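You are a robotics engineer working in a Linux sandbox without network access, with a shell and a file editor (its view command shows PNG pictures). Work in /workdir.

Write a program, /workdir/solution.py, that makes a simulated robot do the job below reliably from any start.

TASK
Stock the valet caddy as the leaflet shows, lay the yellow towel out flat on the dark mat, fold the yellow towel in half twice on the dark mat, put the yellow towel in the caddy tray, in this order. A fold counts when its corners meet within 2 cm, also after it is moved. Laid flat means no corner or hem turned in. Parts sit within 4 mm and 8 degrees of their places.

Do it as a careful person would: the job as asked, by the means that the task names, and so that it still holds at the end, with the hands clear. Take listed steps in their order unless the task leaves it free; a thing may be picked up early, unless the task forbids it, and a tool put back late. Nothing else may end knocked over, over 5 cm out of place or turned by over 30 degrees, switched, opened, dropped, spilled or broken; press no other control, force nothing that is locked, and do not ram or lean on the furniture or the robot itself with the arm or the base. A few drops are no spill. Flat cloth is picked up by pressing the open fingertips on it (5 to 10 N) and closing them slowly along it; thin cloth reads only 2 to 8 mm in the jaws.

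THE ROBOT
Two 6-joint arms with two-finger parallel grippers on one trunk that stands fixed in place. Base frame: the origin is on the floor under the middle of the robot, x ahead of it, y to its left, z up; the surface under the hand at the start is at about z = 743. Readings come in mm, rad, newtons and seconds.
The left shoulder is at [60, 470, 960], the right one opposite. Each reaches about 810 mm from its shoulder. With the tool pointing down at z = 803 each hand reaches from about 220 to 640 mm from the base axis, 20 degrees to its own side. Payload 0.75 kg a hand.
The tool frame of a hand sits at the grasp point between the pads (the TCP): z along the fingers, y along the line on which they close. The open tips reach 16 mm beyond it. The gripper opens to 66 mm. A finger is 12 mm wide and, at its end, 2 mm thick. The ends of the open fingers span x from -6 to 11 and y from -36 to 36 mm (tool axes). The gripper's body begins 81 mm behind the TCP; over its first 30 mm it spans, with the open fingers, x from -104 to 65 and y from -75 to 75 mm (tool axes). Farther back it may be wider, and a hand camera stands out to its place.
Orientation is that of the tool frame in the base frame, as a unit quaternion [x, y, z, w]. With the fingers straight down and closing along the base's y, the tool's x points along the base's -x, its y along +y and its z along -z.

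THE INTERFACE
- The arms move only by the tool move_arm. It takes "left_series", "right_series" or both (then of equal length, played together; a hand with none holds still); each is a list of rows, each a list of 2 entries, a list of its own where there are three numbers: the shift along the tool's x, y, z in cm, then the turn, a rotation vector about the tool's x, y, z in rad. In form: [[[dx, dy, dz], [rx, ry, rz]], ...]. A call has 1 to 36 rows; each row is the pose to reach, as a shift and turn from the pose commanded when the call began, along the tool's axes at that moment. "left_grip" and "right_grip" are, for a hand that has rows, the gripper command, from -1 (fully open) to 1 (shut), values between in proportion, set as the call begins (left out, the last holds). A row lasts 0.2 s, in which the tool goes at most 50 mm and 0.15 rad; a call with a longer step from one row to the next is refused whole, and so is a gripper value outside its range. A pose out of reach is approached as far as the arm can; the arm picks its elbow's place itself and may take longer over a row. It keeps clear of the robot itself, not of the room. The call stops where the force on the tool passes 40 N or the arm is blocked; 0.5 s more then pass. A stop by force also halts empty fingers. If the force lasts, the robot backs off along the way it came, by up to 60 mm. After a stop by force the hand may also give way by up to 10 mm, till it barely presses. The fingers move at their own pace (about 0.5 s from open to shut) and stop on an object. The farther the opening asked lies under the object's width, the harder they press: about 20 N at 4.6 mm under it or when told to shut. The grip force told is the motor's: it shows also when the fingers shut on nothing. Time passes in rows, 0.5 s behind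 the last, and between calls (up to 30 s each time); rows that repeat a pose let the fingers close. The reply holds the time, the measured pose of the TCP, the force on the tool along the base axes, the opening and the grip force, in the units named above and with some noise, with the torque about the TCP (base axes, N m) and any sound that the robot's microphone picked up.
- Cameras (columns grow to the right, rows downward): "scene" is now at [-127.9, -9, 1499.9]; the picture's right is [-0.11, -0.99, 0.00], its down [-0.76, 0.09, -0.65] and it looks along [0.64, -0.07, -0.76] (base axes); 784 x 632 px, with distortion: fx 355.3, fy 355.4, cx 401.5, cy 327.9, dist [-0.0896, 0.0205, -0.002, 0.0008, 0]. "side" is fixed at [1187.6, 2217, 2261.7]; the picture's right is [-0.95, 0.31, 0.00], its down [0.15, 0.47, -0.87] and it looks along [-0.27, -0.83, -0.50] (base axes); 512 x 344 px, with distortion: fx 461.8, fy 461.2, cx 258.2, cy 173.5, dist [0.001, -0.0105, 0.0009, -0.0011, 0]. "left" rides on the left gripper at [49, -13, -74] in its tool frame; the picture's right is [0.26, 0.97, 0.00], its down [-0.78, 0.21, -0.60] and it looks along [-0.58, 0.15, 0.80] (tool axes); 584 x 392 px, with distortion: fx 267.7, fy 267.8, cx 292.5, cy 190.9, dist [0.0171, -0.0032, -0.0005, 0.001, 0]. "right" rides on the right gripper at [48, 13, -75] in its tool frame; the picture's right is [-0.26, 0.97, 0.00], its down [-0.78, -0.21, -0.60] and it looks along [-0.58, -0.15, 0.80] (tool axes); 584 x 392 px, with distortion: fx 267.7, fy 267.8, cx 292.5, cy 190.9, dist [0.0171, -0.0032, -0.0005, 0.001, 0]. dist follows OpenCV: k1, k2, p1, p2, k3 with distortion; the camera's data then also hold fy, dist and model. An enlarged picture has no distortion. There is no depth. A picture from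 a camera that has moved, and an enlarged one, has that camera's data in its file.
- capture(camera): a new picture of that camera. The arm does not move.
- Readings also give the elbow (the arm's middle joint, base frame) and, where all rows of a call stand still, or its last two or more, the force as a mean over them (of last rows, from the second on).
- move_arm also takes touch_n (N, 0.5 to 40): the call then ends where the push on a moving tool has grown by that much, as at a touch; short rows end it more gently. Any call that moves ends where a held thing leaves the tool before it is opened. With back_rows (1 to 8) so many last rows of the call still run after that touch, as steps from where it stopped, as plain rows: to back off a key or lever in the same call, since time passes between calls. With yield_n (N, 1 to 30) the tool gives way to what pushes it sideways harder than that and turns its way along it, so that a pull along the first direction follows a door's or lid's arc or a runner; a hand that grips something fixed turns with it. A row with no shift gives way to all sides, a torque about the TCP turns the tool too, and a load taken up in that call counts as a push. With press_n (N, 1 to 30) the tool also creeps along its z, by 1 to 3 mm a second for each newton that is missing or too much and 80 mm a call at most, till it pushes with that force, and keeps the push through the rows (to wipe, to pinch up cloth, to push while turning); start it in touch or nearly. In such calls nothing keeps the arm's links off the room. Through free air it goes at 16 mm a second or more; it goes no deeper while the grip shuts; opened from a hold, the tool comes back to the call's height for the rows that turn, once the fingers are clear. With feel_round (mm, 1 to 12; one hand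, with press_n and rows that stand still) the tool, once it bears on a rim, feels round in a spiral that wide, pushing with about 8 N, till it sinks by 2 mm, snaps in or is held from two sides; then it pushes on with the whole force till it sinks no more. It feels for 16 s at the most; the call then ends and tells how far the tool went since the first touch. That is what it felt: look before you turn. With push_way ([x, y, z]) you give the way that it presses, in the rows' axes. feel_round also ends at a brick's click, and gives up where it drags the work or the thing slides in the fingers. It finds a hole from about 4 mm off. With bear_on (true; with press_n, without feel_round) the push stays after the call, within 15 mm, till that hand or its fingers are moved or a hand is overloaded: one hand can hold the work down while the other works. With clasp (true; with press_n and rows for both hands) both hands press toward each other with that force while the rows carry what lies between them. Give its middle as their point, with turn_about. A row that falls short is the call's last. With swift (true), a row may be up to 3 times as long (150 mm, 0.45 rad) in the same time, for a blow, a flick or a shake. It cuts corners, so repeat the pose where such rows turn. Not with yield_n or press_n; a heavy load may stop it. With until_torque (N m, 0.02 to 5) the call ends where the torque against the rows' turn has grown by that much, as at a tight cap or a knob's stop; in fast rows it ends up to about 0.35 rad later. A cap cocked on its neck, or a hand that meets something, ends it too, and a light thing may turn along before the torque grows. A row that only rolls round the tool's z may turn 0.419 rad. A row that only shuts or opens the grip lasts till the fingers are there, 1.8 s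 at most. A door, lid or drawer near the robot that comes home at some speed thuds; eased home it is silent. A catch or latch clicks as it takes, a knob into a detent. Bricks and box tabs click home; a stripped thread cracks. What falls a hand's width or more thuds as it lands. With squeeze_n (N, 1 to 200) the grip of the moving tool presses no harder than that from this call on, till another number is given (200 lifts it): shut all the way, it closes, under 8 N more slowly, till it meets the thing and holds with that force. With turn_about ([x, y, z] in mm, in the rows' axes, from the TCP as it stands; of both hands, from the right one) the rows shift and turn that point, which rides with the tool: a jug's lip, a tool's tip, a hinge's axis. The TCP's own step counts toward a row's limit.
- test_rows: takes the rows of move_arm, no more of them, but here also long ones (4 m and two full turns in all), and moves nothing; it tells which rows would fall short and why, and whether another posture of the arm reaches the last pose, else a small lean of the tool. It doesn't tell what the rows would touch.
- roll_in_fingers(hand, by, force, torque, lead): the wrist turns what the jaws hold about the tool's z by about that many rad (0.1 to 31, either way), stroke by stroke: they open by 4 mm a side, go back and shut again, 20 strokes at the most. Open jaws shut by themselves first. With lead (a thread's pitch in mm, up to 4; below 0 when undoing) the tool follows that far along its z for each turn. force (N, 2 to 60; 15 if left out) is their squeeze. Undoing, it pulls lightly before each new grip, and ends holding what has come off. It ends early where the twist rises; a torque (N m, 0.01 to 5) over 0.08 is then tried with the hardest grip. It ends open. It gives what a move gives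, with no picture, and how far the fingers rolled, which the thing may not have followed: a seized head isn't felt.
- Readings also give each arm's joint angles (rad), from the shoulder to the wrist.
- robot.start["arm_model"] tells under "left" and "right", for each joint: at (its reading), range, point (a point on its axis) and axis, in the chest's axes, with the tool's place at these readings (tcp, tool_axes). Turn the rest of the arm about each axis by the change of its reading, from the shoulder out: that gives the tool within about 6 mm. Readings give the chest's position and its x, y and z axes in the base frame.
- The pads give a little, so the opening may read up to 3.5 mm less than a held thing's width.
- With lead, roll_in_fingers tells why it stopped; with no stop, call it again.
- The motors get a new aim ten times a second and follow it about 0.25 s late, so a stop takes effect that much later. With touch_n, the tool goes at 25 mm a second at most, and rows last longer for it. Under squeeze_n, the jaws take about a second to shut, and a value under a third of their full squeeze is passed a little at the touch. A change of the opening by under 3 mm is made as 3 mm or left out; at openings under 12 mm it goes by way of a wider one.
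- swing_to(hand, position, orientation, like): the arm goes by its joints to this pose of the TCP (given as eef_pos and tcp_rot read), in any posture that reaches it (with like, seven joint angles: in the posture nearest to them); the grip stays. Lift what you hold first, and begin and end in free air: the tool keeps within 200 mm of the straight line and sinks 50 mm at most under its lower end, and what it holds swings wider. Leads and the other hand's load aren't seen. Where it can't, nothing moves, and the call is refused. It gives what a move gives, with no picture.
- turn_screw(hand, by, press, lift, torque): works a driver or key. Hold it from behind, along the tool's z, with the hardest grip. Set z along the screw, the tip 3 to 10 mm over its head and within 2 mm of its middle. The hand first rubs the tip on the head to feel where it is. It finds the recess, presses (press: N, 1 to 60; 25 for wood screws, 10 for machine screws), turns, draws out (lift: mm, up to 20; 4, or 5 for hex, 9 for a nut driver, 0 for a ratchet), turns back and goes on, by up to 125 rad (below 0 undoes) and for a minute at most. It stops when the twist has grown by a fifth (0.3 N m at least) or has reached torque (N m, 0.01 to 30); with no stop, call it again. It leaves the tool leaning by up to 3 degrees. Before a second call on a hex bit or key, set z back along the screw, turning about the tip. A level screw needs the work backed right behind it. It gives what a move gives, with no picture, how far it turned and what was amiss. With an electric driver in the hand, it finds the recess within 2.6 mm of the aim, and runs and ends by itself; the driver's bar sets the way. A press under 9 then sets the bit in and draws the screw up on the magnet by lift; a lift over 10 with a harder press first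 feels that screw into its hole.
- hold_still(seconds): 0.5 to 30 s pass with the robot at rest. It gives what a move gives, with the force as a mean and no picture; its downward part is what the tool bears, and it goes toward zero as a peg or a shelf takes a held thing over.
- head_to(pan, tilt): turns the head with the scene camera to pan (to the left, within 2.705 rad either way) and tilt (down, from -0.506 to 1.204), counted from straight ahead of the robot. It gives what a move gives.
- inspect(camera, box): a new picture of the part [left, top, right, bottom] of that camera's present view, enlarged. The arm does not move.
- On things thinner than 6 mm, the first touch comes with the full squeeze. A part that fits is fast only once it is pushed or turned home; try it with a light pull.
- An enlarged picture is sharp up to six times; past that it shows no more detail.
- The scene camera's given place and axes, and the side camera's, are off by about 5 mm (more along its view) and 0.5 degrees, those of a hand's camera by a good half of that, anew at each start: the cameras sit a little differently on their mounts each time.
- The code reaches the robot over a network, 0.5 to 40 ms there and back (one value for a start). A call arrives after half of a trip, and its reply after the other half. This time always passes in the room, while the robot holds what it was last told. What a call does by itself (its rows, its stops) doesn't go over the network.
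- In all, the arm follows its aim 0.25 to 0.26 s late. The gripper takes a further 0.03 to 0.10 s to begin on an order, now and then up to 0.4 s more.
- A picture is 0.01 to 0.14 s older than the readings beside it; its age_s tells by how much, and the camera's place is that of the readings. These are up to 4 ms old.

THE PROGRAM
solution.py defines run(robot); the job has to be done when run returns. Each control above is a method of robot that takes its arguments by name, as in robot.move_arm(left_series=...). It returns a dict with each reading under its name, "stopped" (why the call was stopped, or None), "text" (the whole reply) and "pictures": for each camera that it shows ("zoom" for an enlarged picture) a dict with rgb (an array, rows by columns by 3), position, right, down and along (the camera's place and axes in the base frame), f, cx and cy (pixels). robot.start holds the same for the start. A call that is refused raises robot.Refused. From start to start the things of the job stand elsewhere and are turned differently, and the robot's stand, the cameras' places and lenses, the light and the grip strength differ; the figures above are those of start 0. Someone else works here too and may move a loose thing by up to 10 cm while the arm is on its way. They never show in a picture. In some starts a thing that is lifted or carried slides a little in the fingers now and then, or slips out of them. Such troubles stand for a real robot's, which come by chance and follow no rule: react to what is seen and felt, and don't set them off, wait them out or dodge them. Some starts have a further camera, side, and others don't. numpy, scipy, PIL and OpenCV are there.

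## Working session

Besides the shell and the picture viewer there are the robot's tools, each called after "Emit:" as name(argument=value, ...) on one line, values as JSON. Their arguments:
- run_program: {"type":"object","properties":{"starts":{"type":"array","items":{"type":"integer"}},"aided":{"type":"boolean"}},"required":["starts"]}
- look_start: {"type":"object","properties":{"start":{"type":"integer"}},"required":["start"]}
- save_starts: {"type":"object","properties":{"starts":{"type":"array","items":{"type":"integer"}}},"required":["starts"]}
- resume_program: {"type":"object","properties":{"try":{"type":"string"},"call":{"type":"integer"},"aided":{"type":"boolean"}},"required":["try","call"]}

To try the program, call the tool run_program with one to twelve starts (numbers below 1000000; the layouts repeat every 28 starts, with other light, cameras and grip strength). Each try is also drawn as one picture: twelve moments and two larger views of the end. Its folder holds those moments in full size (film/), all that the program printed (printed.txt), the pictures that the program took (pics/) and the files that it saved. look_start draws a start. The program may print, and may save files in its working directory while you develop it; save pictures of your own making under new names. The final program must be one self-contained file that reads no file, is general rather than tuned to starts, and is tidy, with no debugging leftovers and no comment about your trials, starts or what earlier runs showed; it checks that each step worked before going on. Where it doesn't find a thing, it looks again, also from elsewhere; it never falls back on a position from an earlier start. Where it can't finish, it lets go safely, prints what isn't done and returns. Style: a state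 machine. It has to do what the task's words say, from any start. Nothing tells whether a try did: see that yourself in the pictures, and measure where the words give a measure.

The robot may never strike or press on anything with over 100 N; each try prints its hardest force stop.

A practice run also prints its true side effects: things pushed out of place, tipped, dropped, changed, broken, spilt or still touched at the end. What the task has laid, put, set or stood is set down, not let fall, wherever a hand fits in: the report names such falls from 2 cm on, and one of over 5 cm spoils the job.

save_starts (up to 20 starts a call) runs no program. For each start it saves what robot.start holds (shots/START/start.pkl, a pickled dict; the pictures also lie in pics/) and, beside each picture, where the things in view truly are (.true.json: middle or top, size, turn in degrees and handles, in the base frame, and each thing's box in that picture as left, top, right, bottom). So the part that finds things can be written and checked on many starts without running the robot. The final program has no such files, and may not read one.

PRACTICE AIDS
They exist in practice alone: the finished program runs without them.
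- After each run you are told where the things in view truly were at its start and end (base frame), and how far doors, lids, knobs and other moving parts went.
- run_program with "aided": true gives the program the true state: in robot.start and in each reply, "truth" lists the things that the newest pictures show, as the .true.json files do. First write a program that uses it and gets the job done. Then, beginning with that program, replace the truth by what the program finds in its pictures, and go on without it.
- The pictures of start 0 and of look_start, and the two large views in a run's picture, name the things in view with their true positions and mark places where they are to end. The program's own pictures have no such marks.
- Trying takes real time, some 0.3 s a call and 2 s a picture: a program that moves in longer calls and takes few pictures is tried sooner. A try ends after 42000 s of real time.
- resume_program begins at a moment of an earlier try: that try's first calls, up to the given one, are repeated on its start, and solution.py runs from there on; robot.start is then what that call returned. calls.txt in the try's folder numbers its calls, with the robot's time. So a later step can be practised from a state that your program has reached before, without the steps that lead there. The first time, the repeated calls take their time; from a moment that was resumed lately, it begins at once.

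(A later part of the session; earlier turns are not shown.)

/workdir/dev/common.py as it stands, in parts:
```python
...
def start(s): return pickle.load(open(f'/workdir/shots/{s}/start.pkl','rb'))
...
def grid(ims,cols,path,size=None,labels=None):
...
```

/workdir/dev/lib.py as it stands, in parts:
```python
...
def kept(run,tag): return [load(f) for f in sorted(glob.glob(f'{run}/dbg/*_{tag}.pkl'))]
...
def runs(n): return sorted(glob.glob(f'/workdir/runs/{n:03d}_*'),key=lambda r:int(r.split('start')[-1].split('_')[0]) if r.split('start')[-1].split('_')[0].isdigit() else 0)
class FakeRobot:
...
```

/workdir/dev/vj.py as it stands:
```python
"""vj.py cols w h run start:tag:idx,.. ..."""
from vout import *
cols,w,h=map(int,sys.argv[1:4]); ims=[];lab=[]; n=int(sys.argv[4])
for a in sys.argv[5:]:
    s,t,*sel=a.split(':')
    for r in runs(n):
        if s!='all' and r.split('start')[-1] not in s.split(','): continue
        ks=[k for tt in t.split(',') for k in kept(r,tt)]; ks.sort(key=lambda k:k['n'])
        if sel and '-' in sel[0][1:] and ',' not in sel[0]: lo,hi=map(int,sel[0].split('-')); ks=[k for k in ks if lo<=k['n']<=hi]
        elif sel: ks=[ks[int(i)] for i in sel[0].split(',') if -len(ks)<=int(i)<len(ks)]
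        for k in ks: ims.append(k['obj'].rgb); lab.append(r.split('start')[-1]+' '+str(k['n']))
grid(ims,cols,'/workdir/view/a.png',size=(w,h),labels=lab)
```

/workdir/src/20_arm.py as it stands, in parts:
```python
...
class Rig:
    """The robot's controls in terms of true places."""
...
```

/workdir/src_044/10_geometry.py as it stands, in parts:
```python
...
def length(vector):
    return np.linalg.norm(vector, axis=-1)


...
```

```bash
cd /workdir; tail -12 exp/t2.py | cut -c1-240; for r in runs/04[1-3]_*; do l=$(grep -E "TOWEL|TROUBLE" $r/log.txt | sed -E 's/^\[[^]]*\] //; s/TOWEL ([a-zA-Z0-9_]+) .* open ([0-9.]+) top ([0-9]+).*/\1:\2/; s/TROUBLE the//' | tr '\n' ' ' | cut -c1-600); echo "$(basename $r): $l"; done; cat exp/p1.py | cut -c1-200; cat dev/mock.py | cut -c1-220
```

```text
    if mode=='C':
        rig.go({a:a.place.with_tip(at(a.place.tip[:2]-4*inward,CLOTH_Z+5)) for a in rig.arms},speed=40,pause=1)
        rig.stay(rig.arms,3,opening=14.); [jaws(rig,a) for a in rig.arms]
        rig.go({a:a.place.shifted(at(-45*inward,2.)) for a in rig.arms},speed=50); [jaws(rig,a) for a in rig.arms]
        rig.go({a:a.within_reach(a.place.shifted(50*UP)) for a in rig.arms},speed=70)
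def main(robot):
    job=resumed(robot,Job); mode={'15':'A','16':'B','23':'C'}[job.resume_name[9:11]]
    look(job,'begin'); drag(job,AHEAD,60.); look(job,'dragged')
    for inward in (AHEAD,-AHEAD,AHEAD):
        respread(job,inward,mode)
        if not look(job,'after'+mode): drag(job,inward,50.); look(job,'dragged')
run=guarded(main)
041_start15: begin:0.93 dragged:0.94 
042_start16: begin:0.93 dragged:0.95 hangB:0.12 laidB:0.87 afterB:0.90 dragged:0.92 hangB:0.14 laidB:0.89 afterB:0.93 dragged:0.94 hangB:0.12 laidB:0.89 afterB:0.91 dragged:0.95 
043_start23: begin:0.91 dragged:0.96 hangC:0.08 laidC:0.93 afterC:0.96 hangC:0.12 laidC:0.97 
def main(robot):
    rig=Rig(robot); L,R=rig.arms
    def P(x,y,z,yaw,lean): t=np.array([x,y,z],float); return Place(t,yaw,np.array(lean,float)).with_tip(t)
    rig.rest(L); rig.rest(R)
    rig.go({L:P(440,60,850,0,(0,-.1)),R:P(300,-40,900,0,(.6,0))},opening=0.0)
    def test(d):
        kw={}
        for arm,pl in d.items():
            origin,axes,_=arm.forward(arm.joints+arm.lag); j=arm.solve(pl,slack=.1)
            if j is None: return 'x'
            tcp,tool,_=arm.forward(j); kw[arm.name+'_series']=[[(axes.T@(tcp-origin)/10).tolist(),turn_of(axes.T@tool).tolist()]]
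        t=robot.test_rows(**kw)['text']
        if 'fall short' in t: trace(t[:300].replace('\n',' '))
        return '#' if 'fall short' in t else '.'
    for fl in ((0,-.35),(.15,-.2),(.28,-.42)):
        for yaw in (0,.15):
            print('far',fl,yaw,*[f'{ln}:'+''.join(test({L:P(441,-22,757,0,fl),R:P(441-sp,-22,757,yaw,ln*heading(yaw))}) for sp in (80,90,100,110,120,130)) for ln in (.5,.65,.8)])
    for yaw in (0,.15,.3):
        print('deck',yaw,*[f'{ln}:'+''.join(test({L:P(460,200,900,0,(0,0)),R:P(x,60,744,yaw,ln*heading(yaw))}) for x in (270,280,290,300,310,320,330)) for ln in (.55,.65,.75,.85)])
    rig.go({L:P(441,-22,800,0,(.15,-.2)),R:P(300,-22,800,0,(.65,0))})
    for sp in (130,120,110,100,90,80):
        try:
            rig._keep_apart=lambda w:None
            print(sp,rig.move({R:P(441-sp,-22,800,0,(.65,0))},speed=40,pause=2),np.round(L.place.tip-R.place.tip),round(hands_apart(L.place,R.place)))
        except Trouble as t: print(t)
    snap('hands',np.array([400,-20,860.]),(120,120,100)); keep('side',View(robot.inspect(camera='side',box=[220,110,340,220])['pictures']['zoom']))
run=guarded(main)
"""kinematic dry run: reach, clearances and exceptions only"""
from lib import *
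import lib
S0=start(0)
class MockRig(Rig):
    def __init__(s):
        super().__init__(FakeRobot(S0)); s.polys=[]; s.maxlean=0; s.taut=1e9; s.standing=[]; s.worst={}; s.state=''
        for a in s.arms: a.width=66.
        s.pic={a:S0['pictures'][a.name] for a in s.arms}; s.eyes={a:a.eye(View(s.pic[a])) for a in s.arms}
    def note(s,kind,v,info):
        k=(kind,s.state)
        if v<s.worst.get(k,(1e9,))[0]: s.worst[k]=(round(float(v)),info)
    def move(s,paths,speed=200.,opening=None,pause=0,**o):
        paths={a:p if isinstance(p,list) else [p] for a,p in paths.items()}
        ways=s._steps(paths,speed); now={a:a.place for a in s.arms}
        for ps in zip(*ways.values()):
            P={**now,**dict(zip(ways,ps))}; s.note('hands',hands_apart(*P.values()),[(np.round(p.tip).tolist(),round(p.yaw,2),np.round(p.lean,2).tolist()) for p in P.values()])
        for a,steps in ways.items():
            if opening is not None: a.width=max(opening,2.5)
            pl=[a.solve(q,slack=0.1) for q in steps]
            if any(j is None for j in pl): raise Trouble(f'way out of {a.name} reach {[(np.round(q.tip),q.yaw,q.lean) for q,j in zip(steps,pl) if j is None][0]}')
            for q in steps:
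                info=(a.name,np.round(q.tip).tolist(),round(q.yaw,2),np.round(q.lean,2).tolist())
                if q.point[2]<900:
                    P=q.world(np.vstack([hand_points(a.width),BODY_POINTS]))
                    s.note('deck',np.maximum(P[:,0]-DECK_X,P[:,2]-DECK_Z).min(),info)
                    if q.point[1]<-50: s.note('parts',min(np.maximum(length(P[:,:2]-f[:2])-r,P[:,2]-f[2]-h).min() for sh,f in s.standing for r,h in ((sh.radius,sh.height-sh.cap),(sh.top_radius,sh.height))),info)
            a.joints=pl[-1]; a.told_point,a.told_axes,_=a.forward(a.joints)
            s.maxlean=max(s.maxlean,*[length(q.lean) for q in steps])
        pull=max(0,span(s)-s.taut)*0.6; w=unit(s.right.place.tip-s.left.place.tip); s.left.force=pull*w; s.right.force=-pull*w
    def stay(s,arms,rows=1,opening=None,**o):
        for a in arms:
            if opening is not None: a.width=max(opening,2.5)
    def press(s,shifts,force,rows,opening=None,**o):
        s.move({a:a.place.shifted(at(v,0.)) for a,v in shifts.items()},opening=opening)
        for a in shifts: a.force=np.array([0,0,9.])
    def wait(s,t): pass
    def allows(s,a,p): return True
    def look(s,a):
        v=View(s.pic[a]); v.origin,v.axes=a.camera(a.joints,s.eyes[a],a.offsets,a.mount); v.rgb=np.full_like(v.rgb,70)
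        for P in s.polys:
            P=np.array(P,float); Q=np.vstack([np.linspace(p,q,20) for p,q in zip(P,np.roll(P,-1,0))])
            cv2.fillPoly(v.rgb,[(v.project(at(Q,CLOTH_Z)).clip(-3000,3000)*8).astype(np.int32)],(220,190,40),cv2.LINE_AA,3)
        return v.behind([a.place.world(o) for o in a.finger_outlines()])
LAYOUTS=pickle.load(open('/workdir/dev/layouts.pkl','rb'))
def make(n):
    mat,c,yaw=LAYOUTS[n]
    job=Job(FakeRobot(S0)); job.rig=MockRig(); job.mat=Frame(np.array(mat,float),0.); job.caddy=Frame(np.array(c),yaw)
    job.layout=dict(zip(PARTS,np.vstack(list(HOLES.values())))); job.seated=list(PARTS); job.rig.standing=job.standing(); job.visits=Counter()
    return job
```

```bash
cd /workdir/dev; python3 vout.py 46 4 380 all 0; for s in 0 2 3 5 6 9 10 12 18 19 22 27; do echo -n "$s: "; grep -A14 "== DRAW_OUT" ../runs/046_start$s/log.txt | grep -E "corner|pinched" | sed -E 's/^\[[^]]*\] //' | awk '{if($1=="corner") printf "c%s f%s ", $2,$3; else printf "z%s w%s | ", $2,$3}'; echo; done | cut -c1-420
```

```text
0: c[700.1,212.9] f1.71 z[661.8,201.3,744.3] w6.80 | c[462.4,-9.8] f2.45 z[420.6,0.4,746.4] w2.50 | c[465.9,-82.9] f1.08 z[448.3,-42.2,750.3] w2.20 | c[443.0,-72.5] f0.80 z[415.9,-43.1,748.5] w2.80 | c[492.7,-25.1] f2.45 z[461.5,-19.5,750.2] w9.30 | c[574.5,-55.2] f1.61 z[527.8,-58.5,751.4] w5.90 | 
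2: c[482.5,361.8] f0.54 z[520.0,329.0,739.6] w2.20 | 
3: c[345.8,270.8] f1.42 z[393.1,278.5,741.5] w2.20 | c[471.4,-64.3] f2.38 z[452.7,-44.5,753.3] w5.40 | c[247.7,-54.4] f0.77 z[296.0,-35.8,749.4] w4.10 | c[323.9,-73.8] f2.48 z[318.9,-44.2,747.9] w4.90 | c[472.3,19.1] f0.78 z[430.6,34.3,746.3] w1.60 | z[422.6,-32.8,744.5] w2.20 | 
5: c[476.3,324.3] f0.85 z[513.7,290.0,740.7] w2.20 | 
6: c[450.7,467.1] f0.89 z[494.3,451.1,742.1] w2.30 | 
9: c[436.3,384.3] f0.89 z[484.0,377.6,743.0] w2.20 | c[548.7,258.3] f0.56 z[532.9,217.4,746.3] w2.40 | 
10: c[403.2,430.3] f0.52 z[448.7,421.1,741.8] w2.30 | 
12: c[371.4,334.6] f0.66 z[422.4,319.9,742.7] w2.30 | c[297.5,28.7] f0.81 z[329.7,4.2,747.7] w3.40 | 
18: c[418.4,380.0] f0.67 z[457.6,356.2,742.0] w2.20 | 
19: 
22: c[353.5,408.6] f1.01 z[398.4,404.8,741.8] w2.30 | c[523.3,164.6] f0.53 z[488.4,134.2,745.3] w2.10 | 
27: c[385.0,313.2] f1.04 z[417.8,280.2,741.4] w2.30 | 
```

View /workdir/view/a.png

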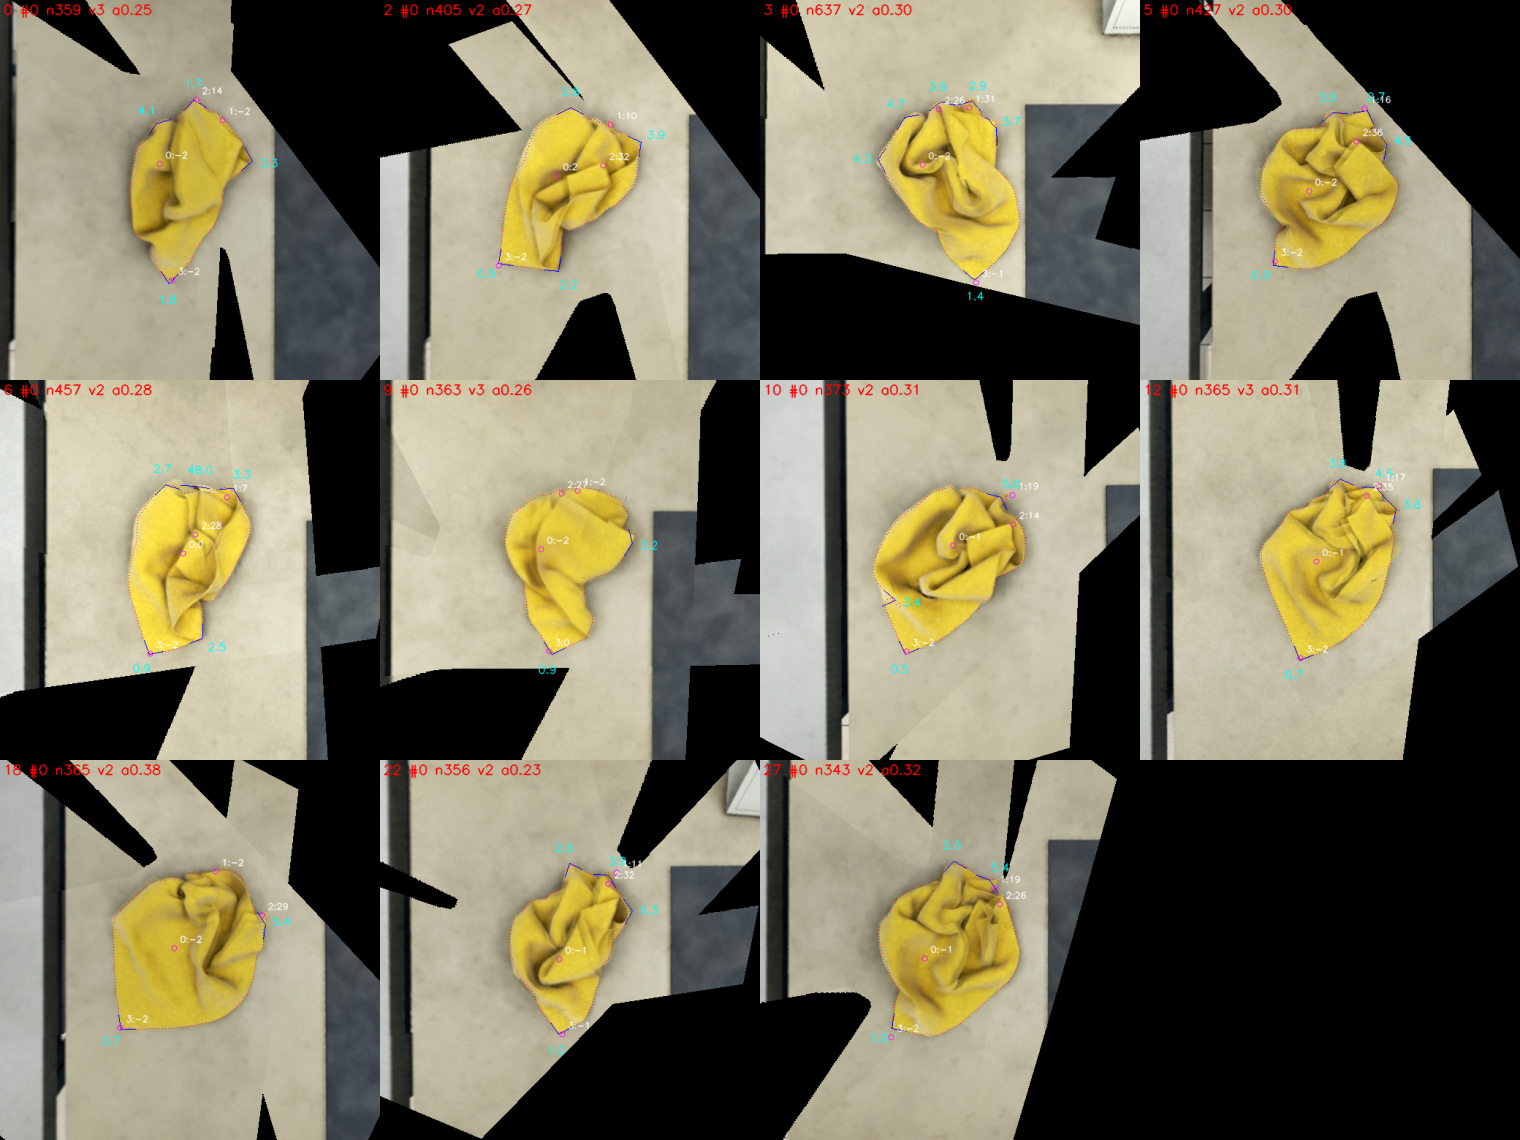

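```bash
cd /workdir; grep -B3 -A22 "== STOW" runs/046_start27/log.txt | cut -c1-230 | grep -v "caddy"; grep -A12 "== FOLD_AGAIN" runs/046_start2/log.txt | cut -c1-160; grep -hE "\] tip " runs/046_*/log.txt | awk '{printf "%s ", $6}'
```

```text
[632 1015s 1804r] measures [415.3,-37.4] 0.11 [0.1,-15.8,-0.5,-8.1] rag 4.53 area 0.25
[633 1015s 1805r] TOWEL fold2 [[496.0,-93.0,765.0],[490.0,-99.0,744.0],[484.0,-107.0,746.0],[497.0,-102.0,759.0]] open 0.24 top 770.00 {}
[633 1015s 1805r] FOLD2 [23.0,26.0,11.0,10.0,17.0,19.0]
[633 1015s 1805r] == STOW
[633 1015s 1805r] SAVED job
[637 1021s 1812r] VARIANT stow 0
[640 1028s 1817r]   down [-0.3,-0.2,20.2] [1.45,-2.09]
[641 1029s 1819r]   down [-0.6,-0.8,8.1] [-3.56,-4.67]
[642 1030s 1821r]   down [1.32,0.69,4.06] [0.84,-4.01]
[643 1032s 1824r]   pressed [488.9,-90.8,744.0] [-14.6,-11.8,9.8]
[644 1037s 1840r]   pinched [488.6,-92.0,743.7] 10.10
[647 1038s 1846r] TOWEL held3 [[493.0,-94.0,774.0],[489.0,-97.0,763.0],[485.0,-98.0,763.0],[498.0,-96.0,783.0]] open 0.22 top 798.00 {}
[647 1038s 1846r] FOLD held [12.0,14.0,10.0,4.0,22.0,24.0]
[649 1043s 1867r] TOWEL hang3 [[424.0,-49.0,1100.0],[460.0,-8.0,827.0],[453.0,-19.0,812.0],[426.0,-55.0,1111.0]] open 0.09 top 1120.00 {}
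[649 1043s 1867r] FOLD hung [278.0,291.0,13.0,20.0,290.0,302.0]
[655 1058s 1927r] TOWEL in [[624.0,-623.0,760.0],[426.0,-489.0,795.0],[417.0,-481.0,797.0],[630.0,-623.0,771.0]] open 0.25 top 840.00 {}
[655 1058s 1927r] FOLD in [242.0,254.0,13.0,12.0,245.0,257.0]
[664 1068s 1946r] TOWEL tray [[628.0,-601.0,753.0],[426.0,-489.0,795.0],[417.0,-482.0,797.0],[638.0,-623.0,765.0]] open 0.26 top 840.00 {}
[664 1068s 1946r] TRAY [[84.7,-41.0],[-46.8,148.8],[-51.8,159.1],[84.0,-65.2]] [235.0,246.0,27.0,12.0,253.0,264.0]
[664 1068s 1946r] measures [488.6,-595.5] -0.75 [87.6,-78.7,65.8,-21.2] rag 21.26 area 0.27
[665 1073s 1950r] end
[667 1074s 1888r] == FOLD_AGAIN
[667 1074s 1888r] SAVED job
[667 1074s 1888r] VARIANT 33 grasp 19.00 brush 0
[671 1084s 1896r]   down [-0.4,0.5,20.9] [-0.21,-2.07]
[672 1086s 1898r]   down [-0.4,1.2,10.6] [-0.74,1.0]
[673 1087s 1902r]   down [0.22,-0.6,4.11] [2.0,-5.1]
[674 1088s 1910r]   pressed [372.5,91.8,751.0] [-6.3,-13.4,11.9]
[675 1091s 1919r]   pinched [375.3,76.6,751.6] 2.20
[677 1092s 1924r]   corner [349.9,91.2] [349.3,91.3] held [375.9,69.8]
[680 1098s 1940r]   down [0.1,-0.0,18.9] [2.31,-1.25]
[681 1099s 1944r]   down [-0.5,0.7,8.0] [-1.75,2.65]
[682 1100s 1946r]   down [1.7,-1.6,5.6] [6.0,-5.6]
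[683 1102s 1953r]   pressed [491.3,85.1,743.8] [-5.8,5.9,8.3]
351.85 291.64 363.09 371.54 369.35 358.42 369.85 373.29 343.78 390.33 335.32 367.48 303.05 341.31 358.23 364.54 384.95 
```

```bash
cd /workdir/dev; python3 vj.py 3 520 420 46 27,18,2:p_drawn,p_hang3,p_over; python3 - <<'E'
from lib import *
P=[]
for n in list(range(28))+list(range(100,160)):
    s=start(n); k=[k for k in s if 'head' in k]; P.append(list(s[k[0]])+list(s['pictures']['scene']['position'])+[s['pictures']['scene']['f']])
P=np.array(P); print(P.min(0),P.max(0))
k=kept(runs(46)[-1],'p_drawn')[0]['obj']; print(k.size,k.lens)
E
```

```text
Traceback (most recent call last):
  File "<stdin>", line 4, in <module>
IndexError: list index out of range
```

View /workdir/view/a.png

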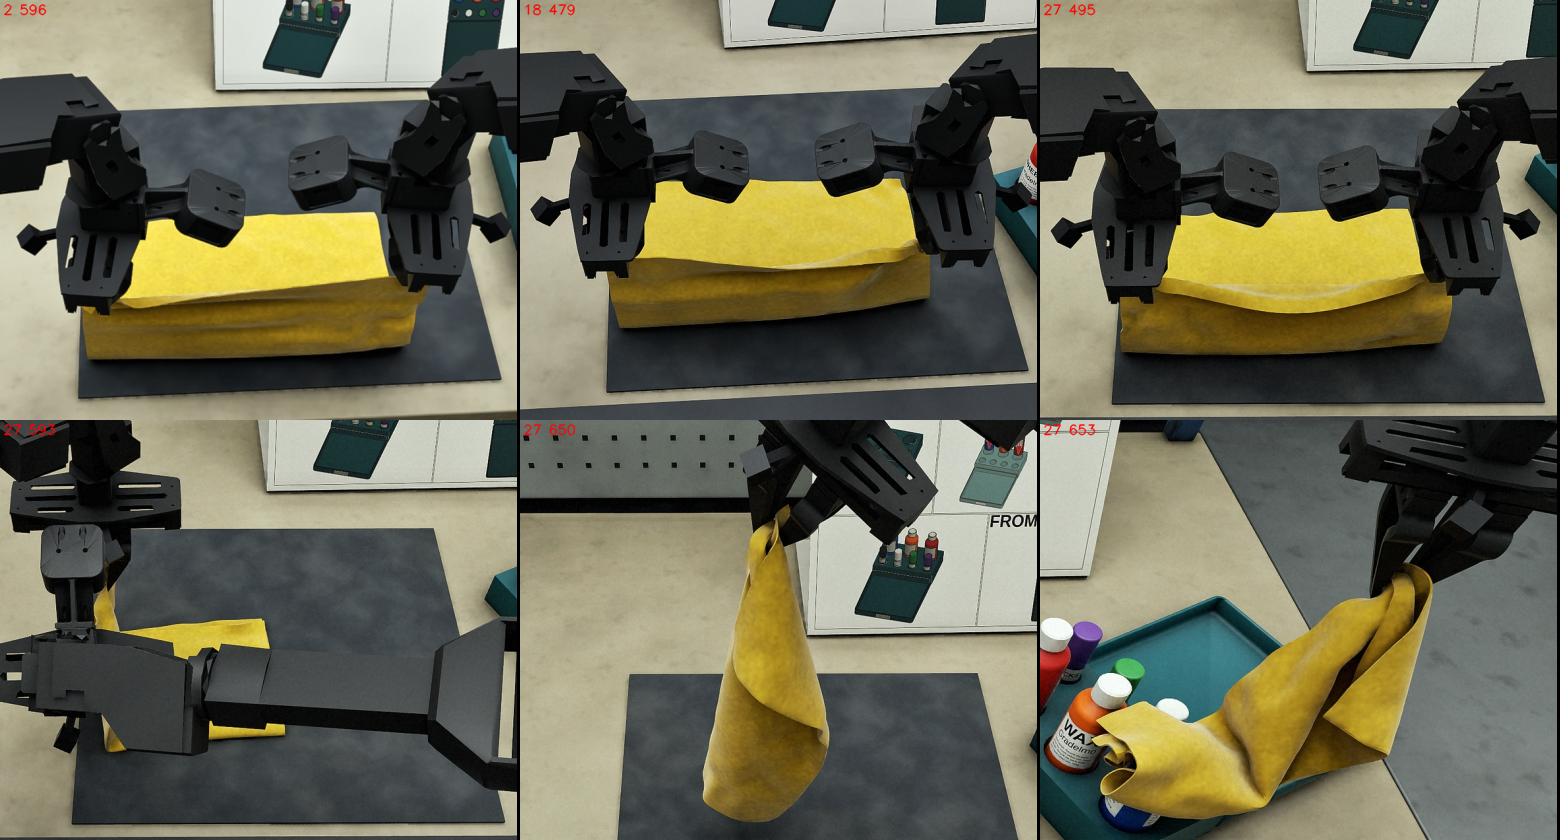

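```bash
cd /workdir/dev; python3 - <<'E'
from lib import *
P=[]
print([k for k in start(0)])
for n in list(range(28))+list(range(100,160)):
    s=start(n); p=s['pictures']['scene']; P.append(list(p['along'])+list(p['position'])+[p['f']])
P=np.array(P); print(P.min(0),P.max(0))
k=kept(runs(46)[-1],'p_drawn')[0]['obj']; print(k.size,k.lens)
a=Rig(FakeRobot(start(0))).left; print(length(np.diff(a.home_points[[1,2,4]],axis=0)),length(a.home_tcp-a.home_points[4]),a.shoulder, start(0)['arm_model']['left']['range'])
E
cat edit.py tl.py
```

```text
['stopped', 'text', 'time', 'left_eef_pos', 'left_tcp_rot', 'left_contact_force', 'left_torque', 'left_width', 'left_grip_force', 'left_joint angles', 'left_elbow', 'right_eef_pos', 'right_tcp_rot', 'right_contact_force', 'right_torque', 'right_width', 'right_grip_force', 'right_joint angles', 'right_elbow', 'chest position', 'chest axes', 'head pan, tilt', 'pictures', 'arm_model']
[   0.21   -0.83   -0.89 -814.4   -12.8  1482.5   337.8 ] [   0.76    0.05   -0.39   19.   2557.4  2046.9   795.3 ]
[784 636] [[1288.5    0.   269.3]
 [   0.  1288.5  431.6]
 [   0.     0.     1. ]]
[305.85 300.01] 199.81746670398957 [ 60.  470.  960.2] [[-3.05433, 3.05433], [-1.81514, 1.22173], [0.0, 0.0], [0.03491, 3.10669], [-3.05433, 3.05433], [-1.8326, 2.19911], [-3.05433, 3.05433]]
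def sub(path,*pairs):
    s=open(path).read()
    for a,b in pairs:
        assert s.count(a)==1,(path,a,s.count(a))
        s=s.replace(a,b)
    open(path,'w').write(s)
def between(path,first,last,text):
    s=open(path).read(); a=s.index(first); b=s.index(last,a) if last else len(s)
    open(path,'w').write(s[:a]+text+s[b:])
"""tl.py RUN start... : short towel log"""
import sys,re,glob
run=sys.argv[1]; starts=sys.argv[2:] or sorted((d.split('start')[1] for d in glob.glob(f'/workdir/runs/{run}_start*')),key=int)
for s in starts:
    L=open(f'/workdir/runs/{run}_start{s}/log.txt').read().split('\n')
    i=next((k for k,l in enumerate(L) if '== FIND_TOWEL' in l),None)
    if i is None: continue
    print('=====',s,[l for l in L if '] cal ' in l][0].split('cal ')[1].split(' ')[0] if any('] cal ' in l for l in L) else ''); out=[]
    for l in L[i:]:
        m=re.match(r'\[(\d+) (\d+)s \d+r\] (.*)',l)
        if not m: continue
        t=m[3].strip(); t=re.sub(r'(\d)\.0+(?=[,\] ]|$)',r'\1',t)
        if t.startswith('=='): out.append(f'\n{m[1]}:{t[3:]}' if 'FIND_TOWEL' in t or 'FOLD' in t or 'STOW' in t else f'{m[1]}:{t[3:]}')
        elif t.startswith('TOWEL scan'): out.append('open'+t.split('open')[1].split(' {')[0]+' z'+str([int(float(x)) for x in re.findall(r',([\d.]+)\]',t.split(' open')[0])]).replace(' ',''))
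        elif t.startswith('measures'): out.append('M'+t.split(' ',2)[2])
        elif re.match('VARIANT|FOLD|TRAY|TROUBLE|CRASH',t) or 'force' in t and '!' in t: out.append(t[:150])
    print(' '.join(out).lstrip('\n'))
```

```bash
cd /workdir/dev; python3 - <<'E'
from lib import *
P=[];odd=[]
for n in list(range(28))+list(range(100,160)):
    s=start(n); p=s['pictures']['scene']
    if abs(p['position'][1])>100 or p['position'][0]<-300 or p['f']>400: print(n,n%28,np.round(p['position']),np.round(p['along'],2),p['f'],p['rgb'].shape,list(s['pictures']),s.get('head pan, tilt')); odd.append(n)
    else: P.append(list(p['along'])+list(p['position'])+[p['f']])
P=np.array(P); print(P.min(0),P.max(0))
grid([start(n)['pictures']['scene']['rgb'] for n in odd[:6]],3,'/workdir/view/a.png',size=(500,400),labels=[str(n) for n in odd[:6]])
E
```

```text
3 3 [  19.  845. 1904.] [ 0.21 -0.59 -0.78] 689.7 (632, 784, 3) ['scene', 'right', 'left', 'side'] None
4 4 [-124.   -7. 1505.] [ 0.69 -0.06 -0.72] 420.6 (632, 784, 3) ['scene', 'right', 'left', 'side'] [-0.084, 0.801]
5 5 [-128.  -12. 1501.] [ 0.65 -0.1  -0.76] 415.1 (632, 784, 3) ['scene', 'right', 'left', 'side'] [-0.15, 0.855]
6 6 [-127.   -0. 1500.] [ 0.65 -0.   -0.76] 425.1 (632, 784, 3) ['scene', 'right', 'left', 'side'] [-0.005, 0.864]
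7 7 [-122.   -7. 1510.] [ 0.73 -0.06 -0.68] 413.6 (632, 784, 3) ['scene', 'right', 'left', 'side'] [-0.08, 0.742]
9 9 [-129.    1. 1498.] [ 0.63  0.01 -0.78] 427.0 (632, 784, 3) ['scene', 'right', 'left'] [0.014, 0.887]
10 10 [-136.    1. 1489.] [ 0.54  0.01 -0.84] 437.2 (632, 784, 3) ['scene', 'right', 'left'] [0.016, 1.005]
11 11 [-134.    0. 1492.] [ 0.57  0.   -0.82] 459.1 (632, 784, 3) ['scene', 'right', 'left', 'side'] [0.003, 0.97]
13 13 [-137.  -11. 1489.] [ 0.52 -0.08 -0.85] 442.8 (632, 784, 3) ['scene', 'right', 'left', 'side'] [-0.157, 1.018]
20 20 [-133.   -7. 1493.] [ 0.57 -0.06 -0.82] 424.6 (632, 784, 3) ['scene', 'right', 'left', 'side'] [-0.096, 0.96]
24 24 [-129.  -11. 1499.] [ 0.63 -0.09 -0.77] 456.1 (632, 784, 3) ['scene', 'right', 'left'] [-0.134, 0.883]
27 27 [-134.   -0. 1492.] [ 0.56 -0.   -0.83] 437.8 (632, 784, 3) ['scene', 'right', 'left', 'side'] [-0.002, 0.974]
102 18 [-134.   -2. 1492.] [ 0.56 -0.01 -0.83] 455.9 (632, 784, 3) ['scene', 'right', 'left'] [-0.024, 0.974]
104 20 [-123.   -7. 1507.] [ 0.71 -0.06 -0.71] 440.4 (632, 784, 3) ['scene', 'right', 'left'] [-0.082, 0.784]
108 24 [-130.  -11. 1498.] [ 0.62 -0.09 -0.78] 404.1 (632, 784, 3) ['scene', 'right', 'left', 'side'] [-0.14, 0.894]
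112 0 [-123.   -4. 1507.] [ 0.71 -0.04 -0.7 ] 435.1 (632, 784, 3) ['scene', 'right', 'left'] [-0.051, 0.78]
115 3 [-137.   -0. 1488.] [ 0.52 -0.   -0.85] 405.4 (632, 784, 3) ['scene', 'right', 'left', 'side'] [-0.002, 1.019]
118 6 [-814. 2557. 2047.] [ 0.4  -0.83 -0.39] 795.3 (632, 784, 3) ['scene', 'right', 'left', 'side'] None
122 10 [-139.   -5. 1486.] [ 0.49 -0.04 -0.87] 407.9 (632, 784, 3) ['scene', 'right', 'left'] [-0.073, 1.052]
124 12 [-126.  -12. 1502.] [ 0.66 -0.1  -0.74] 438.5 (632, 784, 3) ['scene', 'right', 'left', 'side'] [-0.145, 0.834]
127 15 [-128.  -10. 1500.] [ 0.65 -0.08 -0.76] 447.9 (632, 784, 3) ['scene', 'right', 'left'] [-0.127, 0.862]
130 18 [-127.   -3. 1500.] [ 0.65 -0.02 -0.76] 451.1 (632, 784, 3) ['scene', 'right', 'left', 'side'] [-0.037, 0.86]
131 19 [-133.   -0. 1492.] [ 0.57 -0.   -0.82] 412.2 (632, 784, 3) ['scene', 'right', 'left'] [0.0, 0.963]
133 21 [-132.   -4. 1493.] [ 0.58 -0.03 -0.81] 404.3 (632, 784, 3) ['scene', 'right', 'left', 'side'] [-0.058, 0.951]
135 23 [-128.    1. 1498.] [ 0.63  0.01 -0.77] 403.5 (632, 784, 3) ['scene', 'right', 'left', 'side'] [0.014, 0.885]
137 25 [-141.    3. 1485.] [ 0.48  0.02 -0.88] 401.1 (632, 784, 3) ['scene', 'right', 'left', 'side'] [0.042, 1.075]
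138 26 [-133.    3. 1493.] [ 0.57  0.02 -0.82] 442.1 (632, 784, 3) ['scene', 'right', 'left', 'side'] [0.042, 0.96]
139 27 [-126.    3. 1502.] [ 0.67  0.02 -0.74] 400.1 (632, 784, 3) ['scene', 'right', 'left', 'side'] [0.035, 0.838]
140 0 [-135.   -2. 1490.] [ 0.54 -0.01 -0.84] 415.4 (632, 784, 3) ['scene', 'right', 'left', 'side'] [-0.024, 1.0]
141 1 [-129.   -1. 1497.] [ 0.62 -0.   -0.78] 451.1 (632, 784, 3) ['scene', 'right', 'left'] [-0.009, 0.901]
143 3 [-140.    4. 1485.] [ 0.48  0.03 -0.88] 420.4 (632, 784, 3) ['scene', 'right', 'left'] [0.059, 1.068]
147 7 [-138.   -8. 1487.] [ 0.5  -0.06 -0.86] 416.1 (632, 784, 3) ['scene', 'right', 'left', 'side'] [-0.119, 1.04]
150 10 [-138.   -4. 1488.] [ 0.51 -0.03 -0.86] 427.8 (632, 784, 3) ['scene', 'right', 'left', 'side'] [-0.056, 1.031]
155 15 [-139.  -11. 1487.] [ 0.5  -0.08 -0.86] 416.6 (632, 784, 3) ['scene', 'right', 'left', 'side'] [-0.159, 1.045]
156 16 [-125.   -1. 1503.] [ 0.68 -0.01 -0.73] 461.1 (632, 784, 3) ['scene', 'right', 'left'] [-0.017, 0.822]
[   0.45   -0.11   -0.89 -142.9   -12.8  1482.5   337.8 ] [   0.76    0.05   -0.65 -119.9     5.8  1513.    399.2 ]
```

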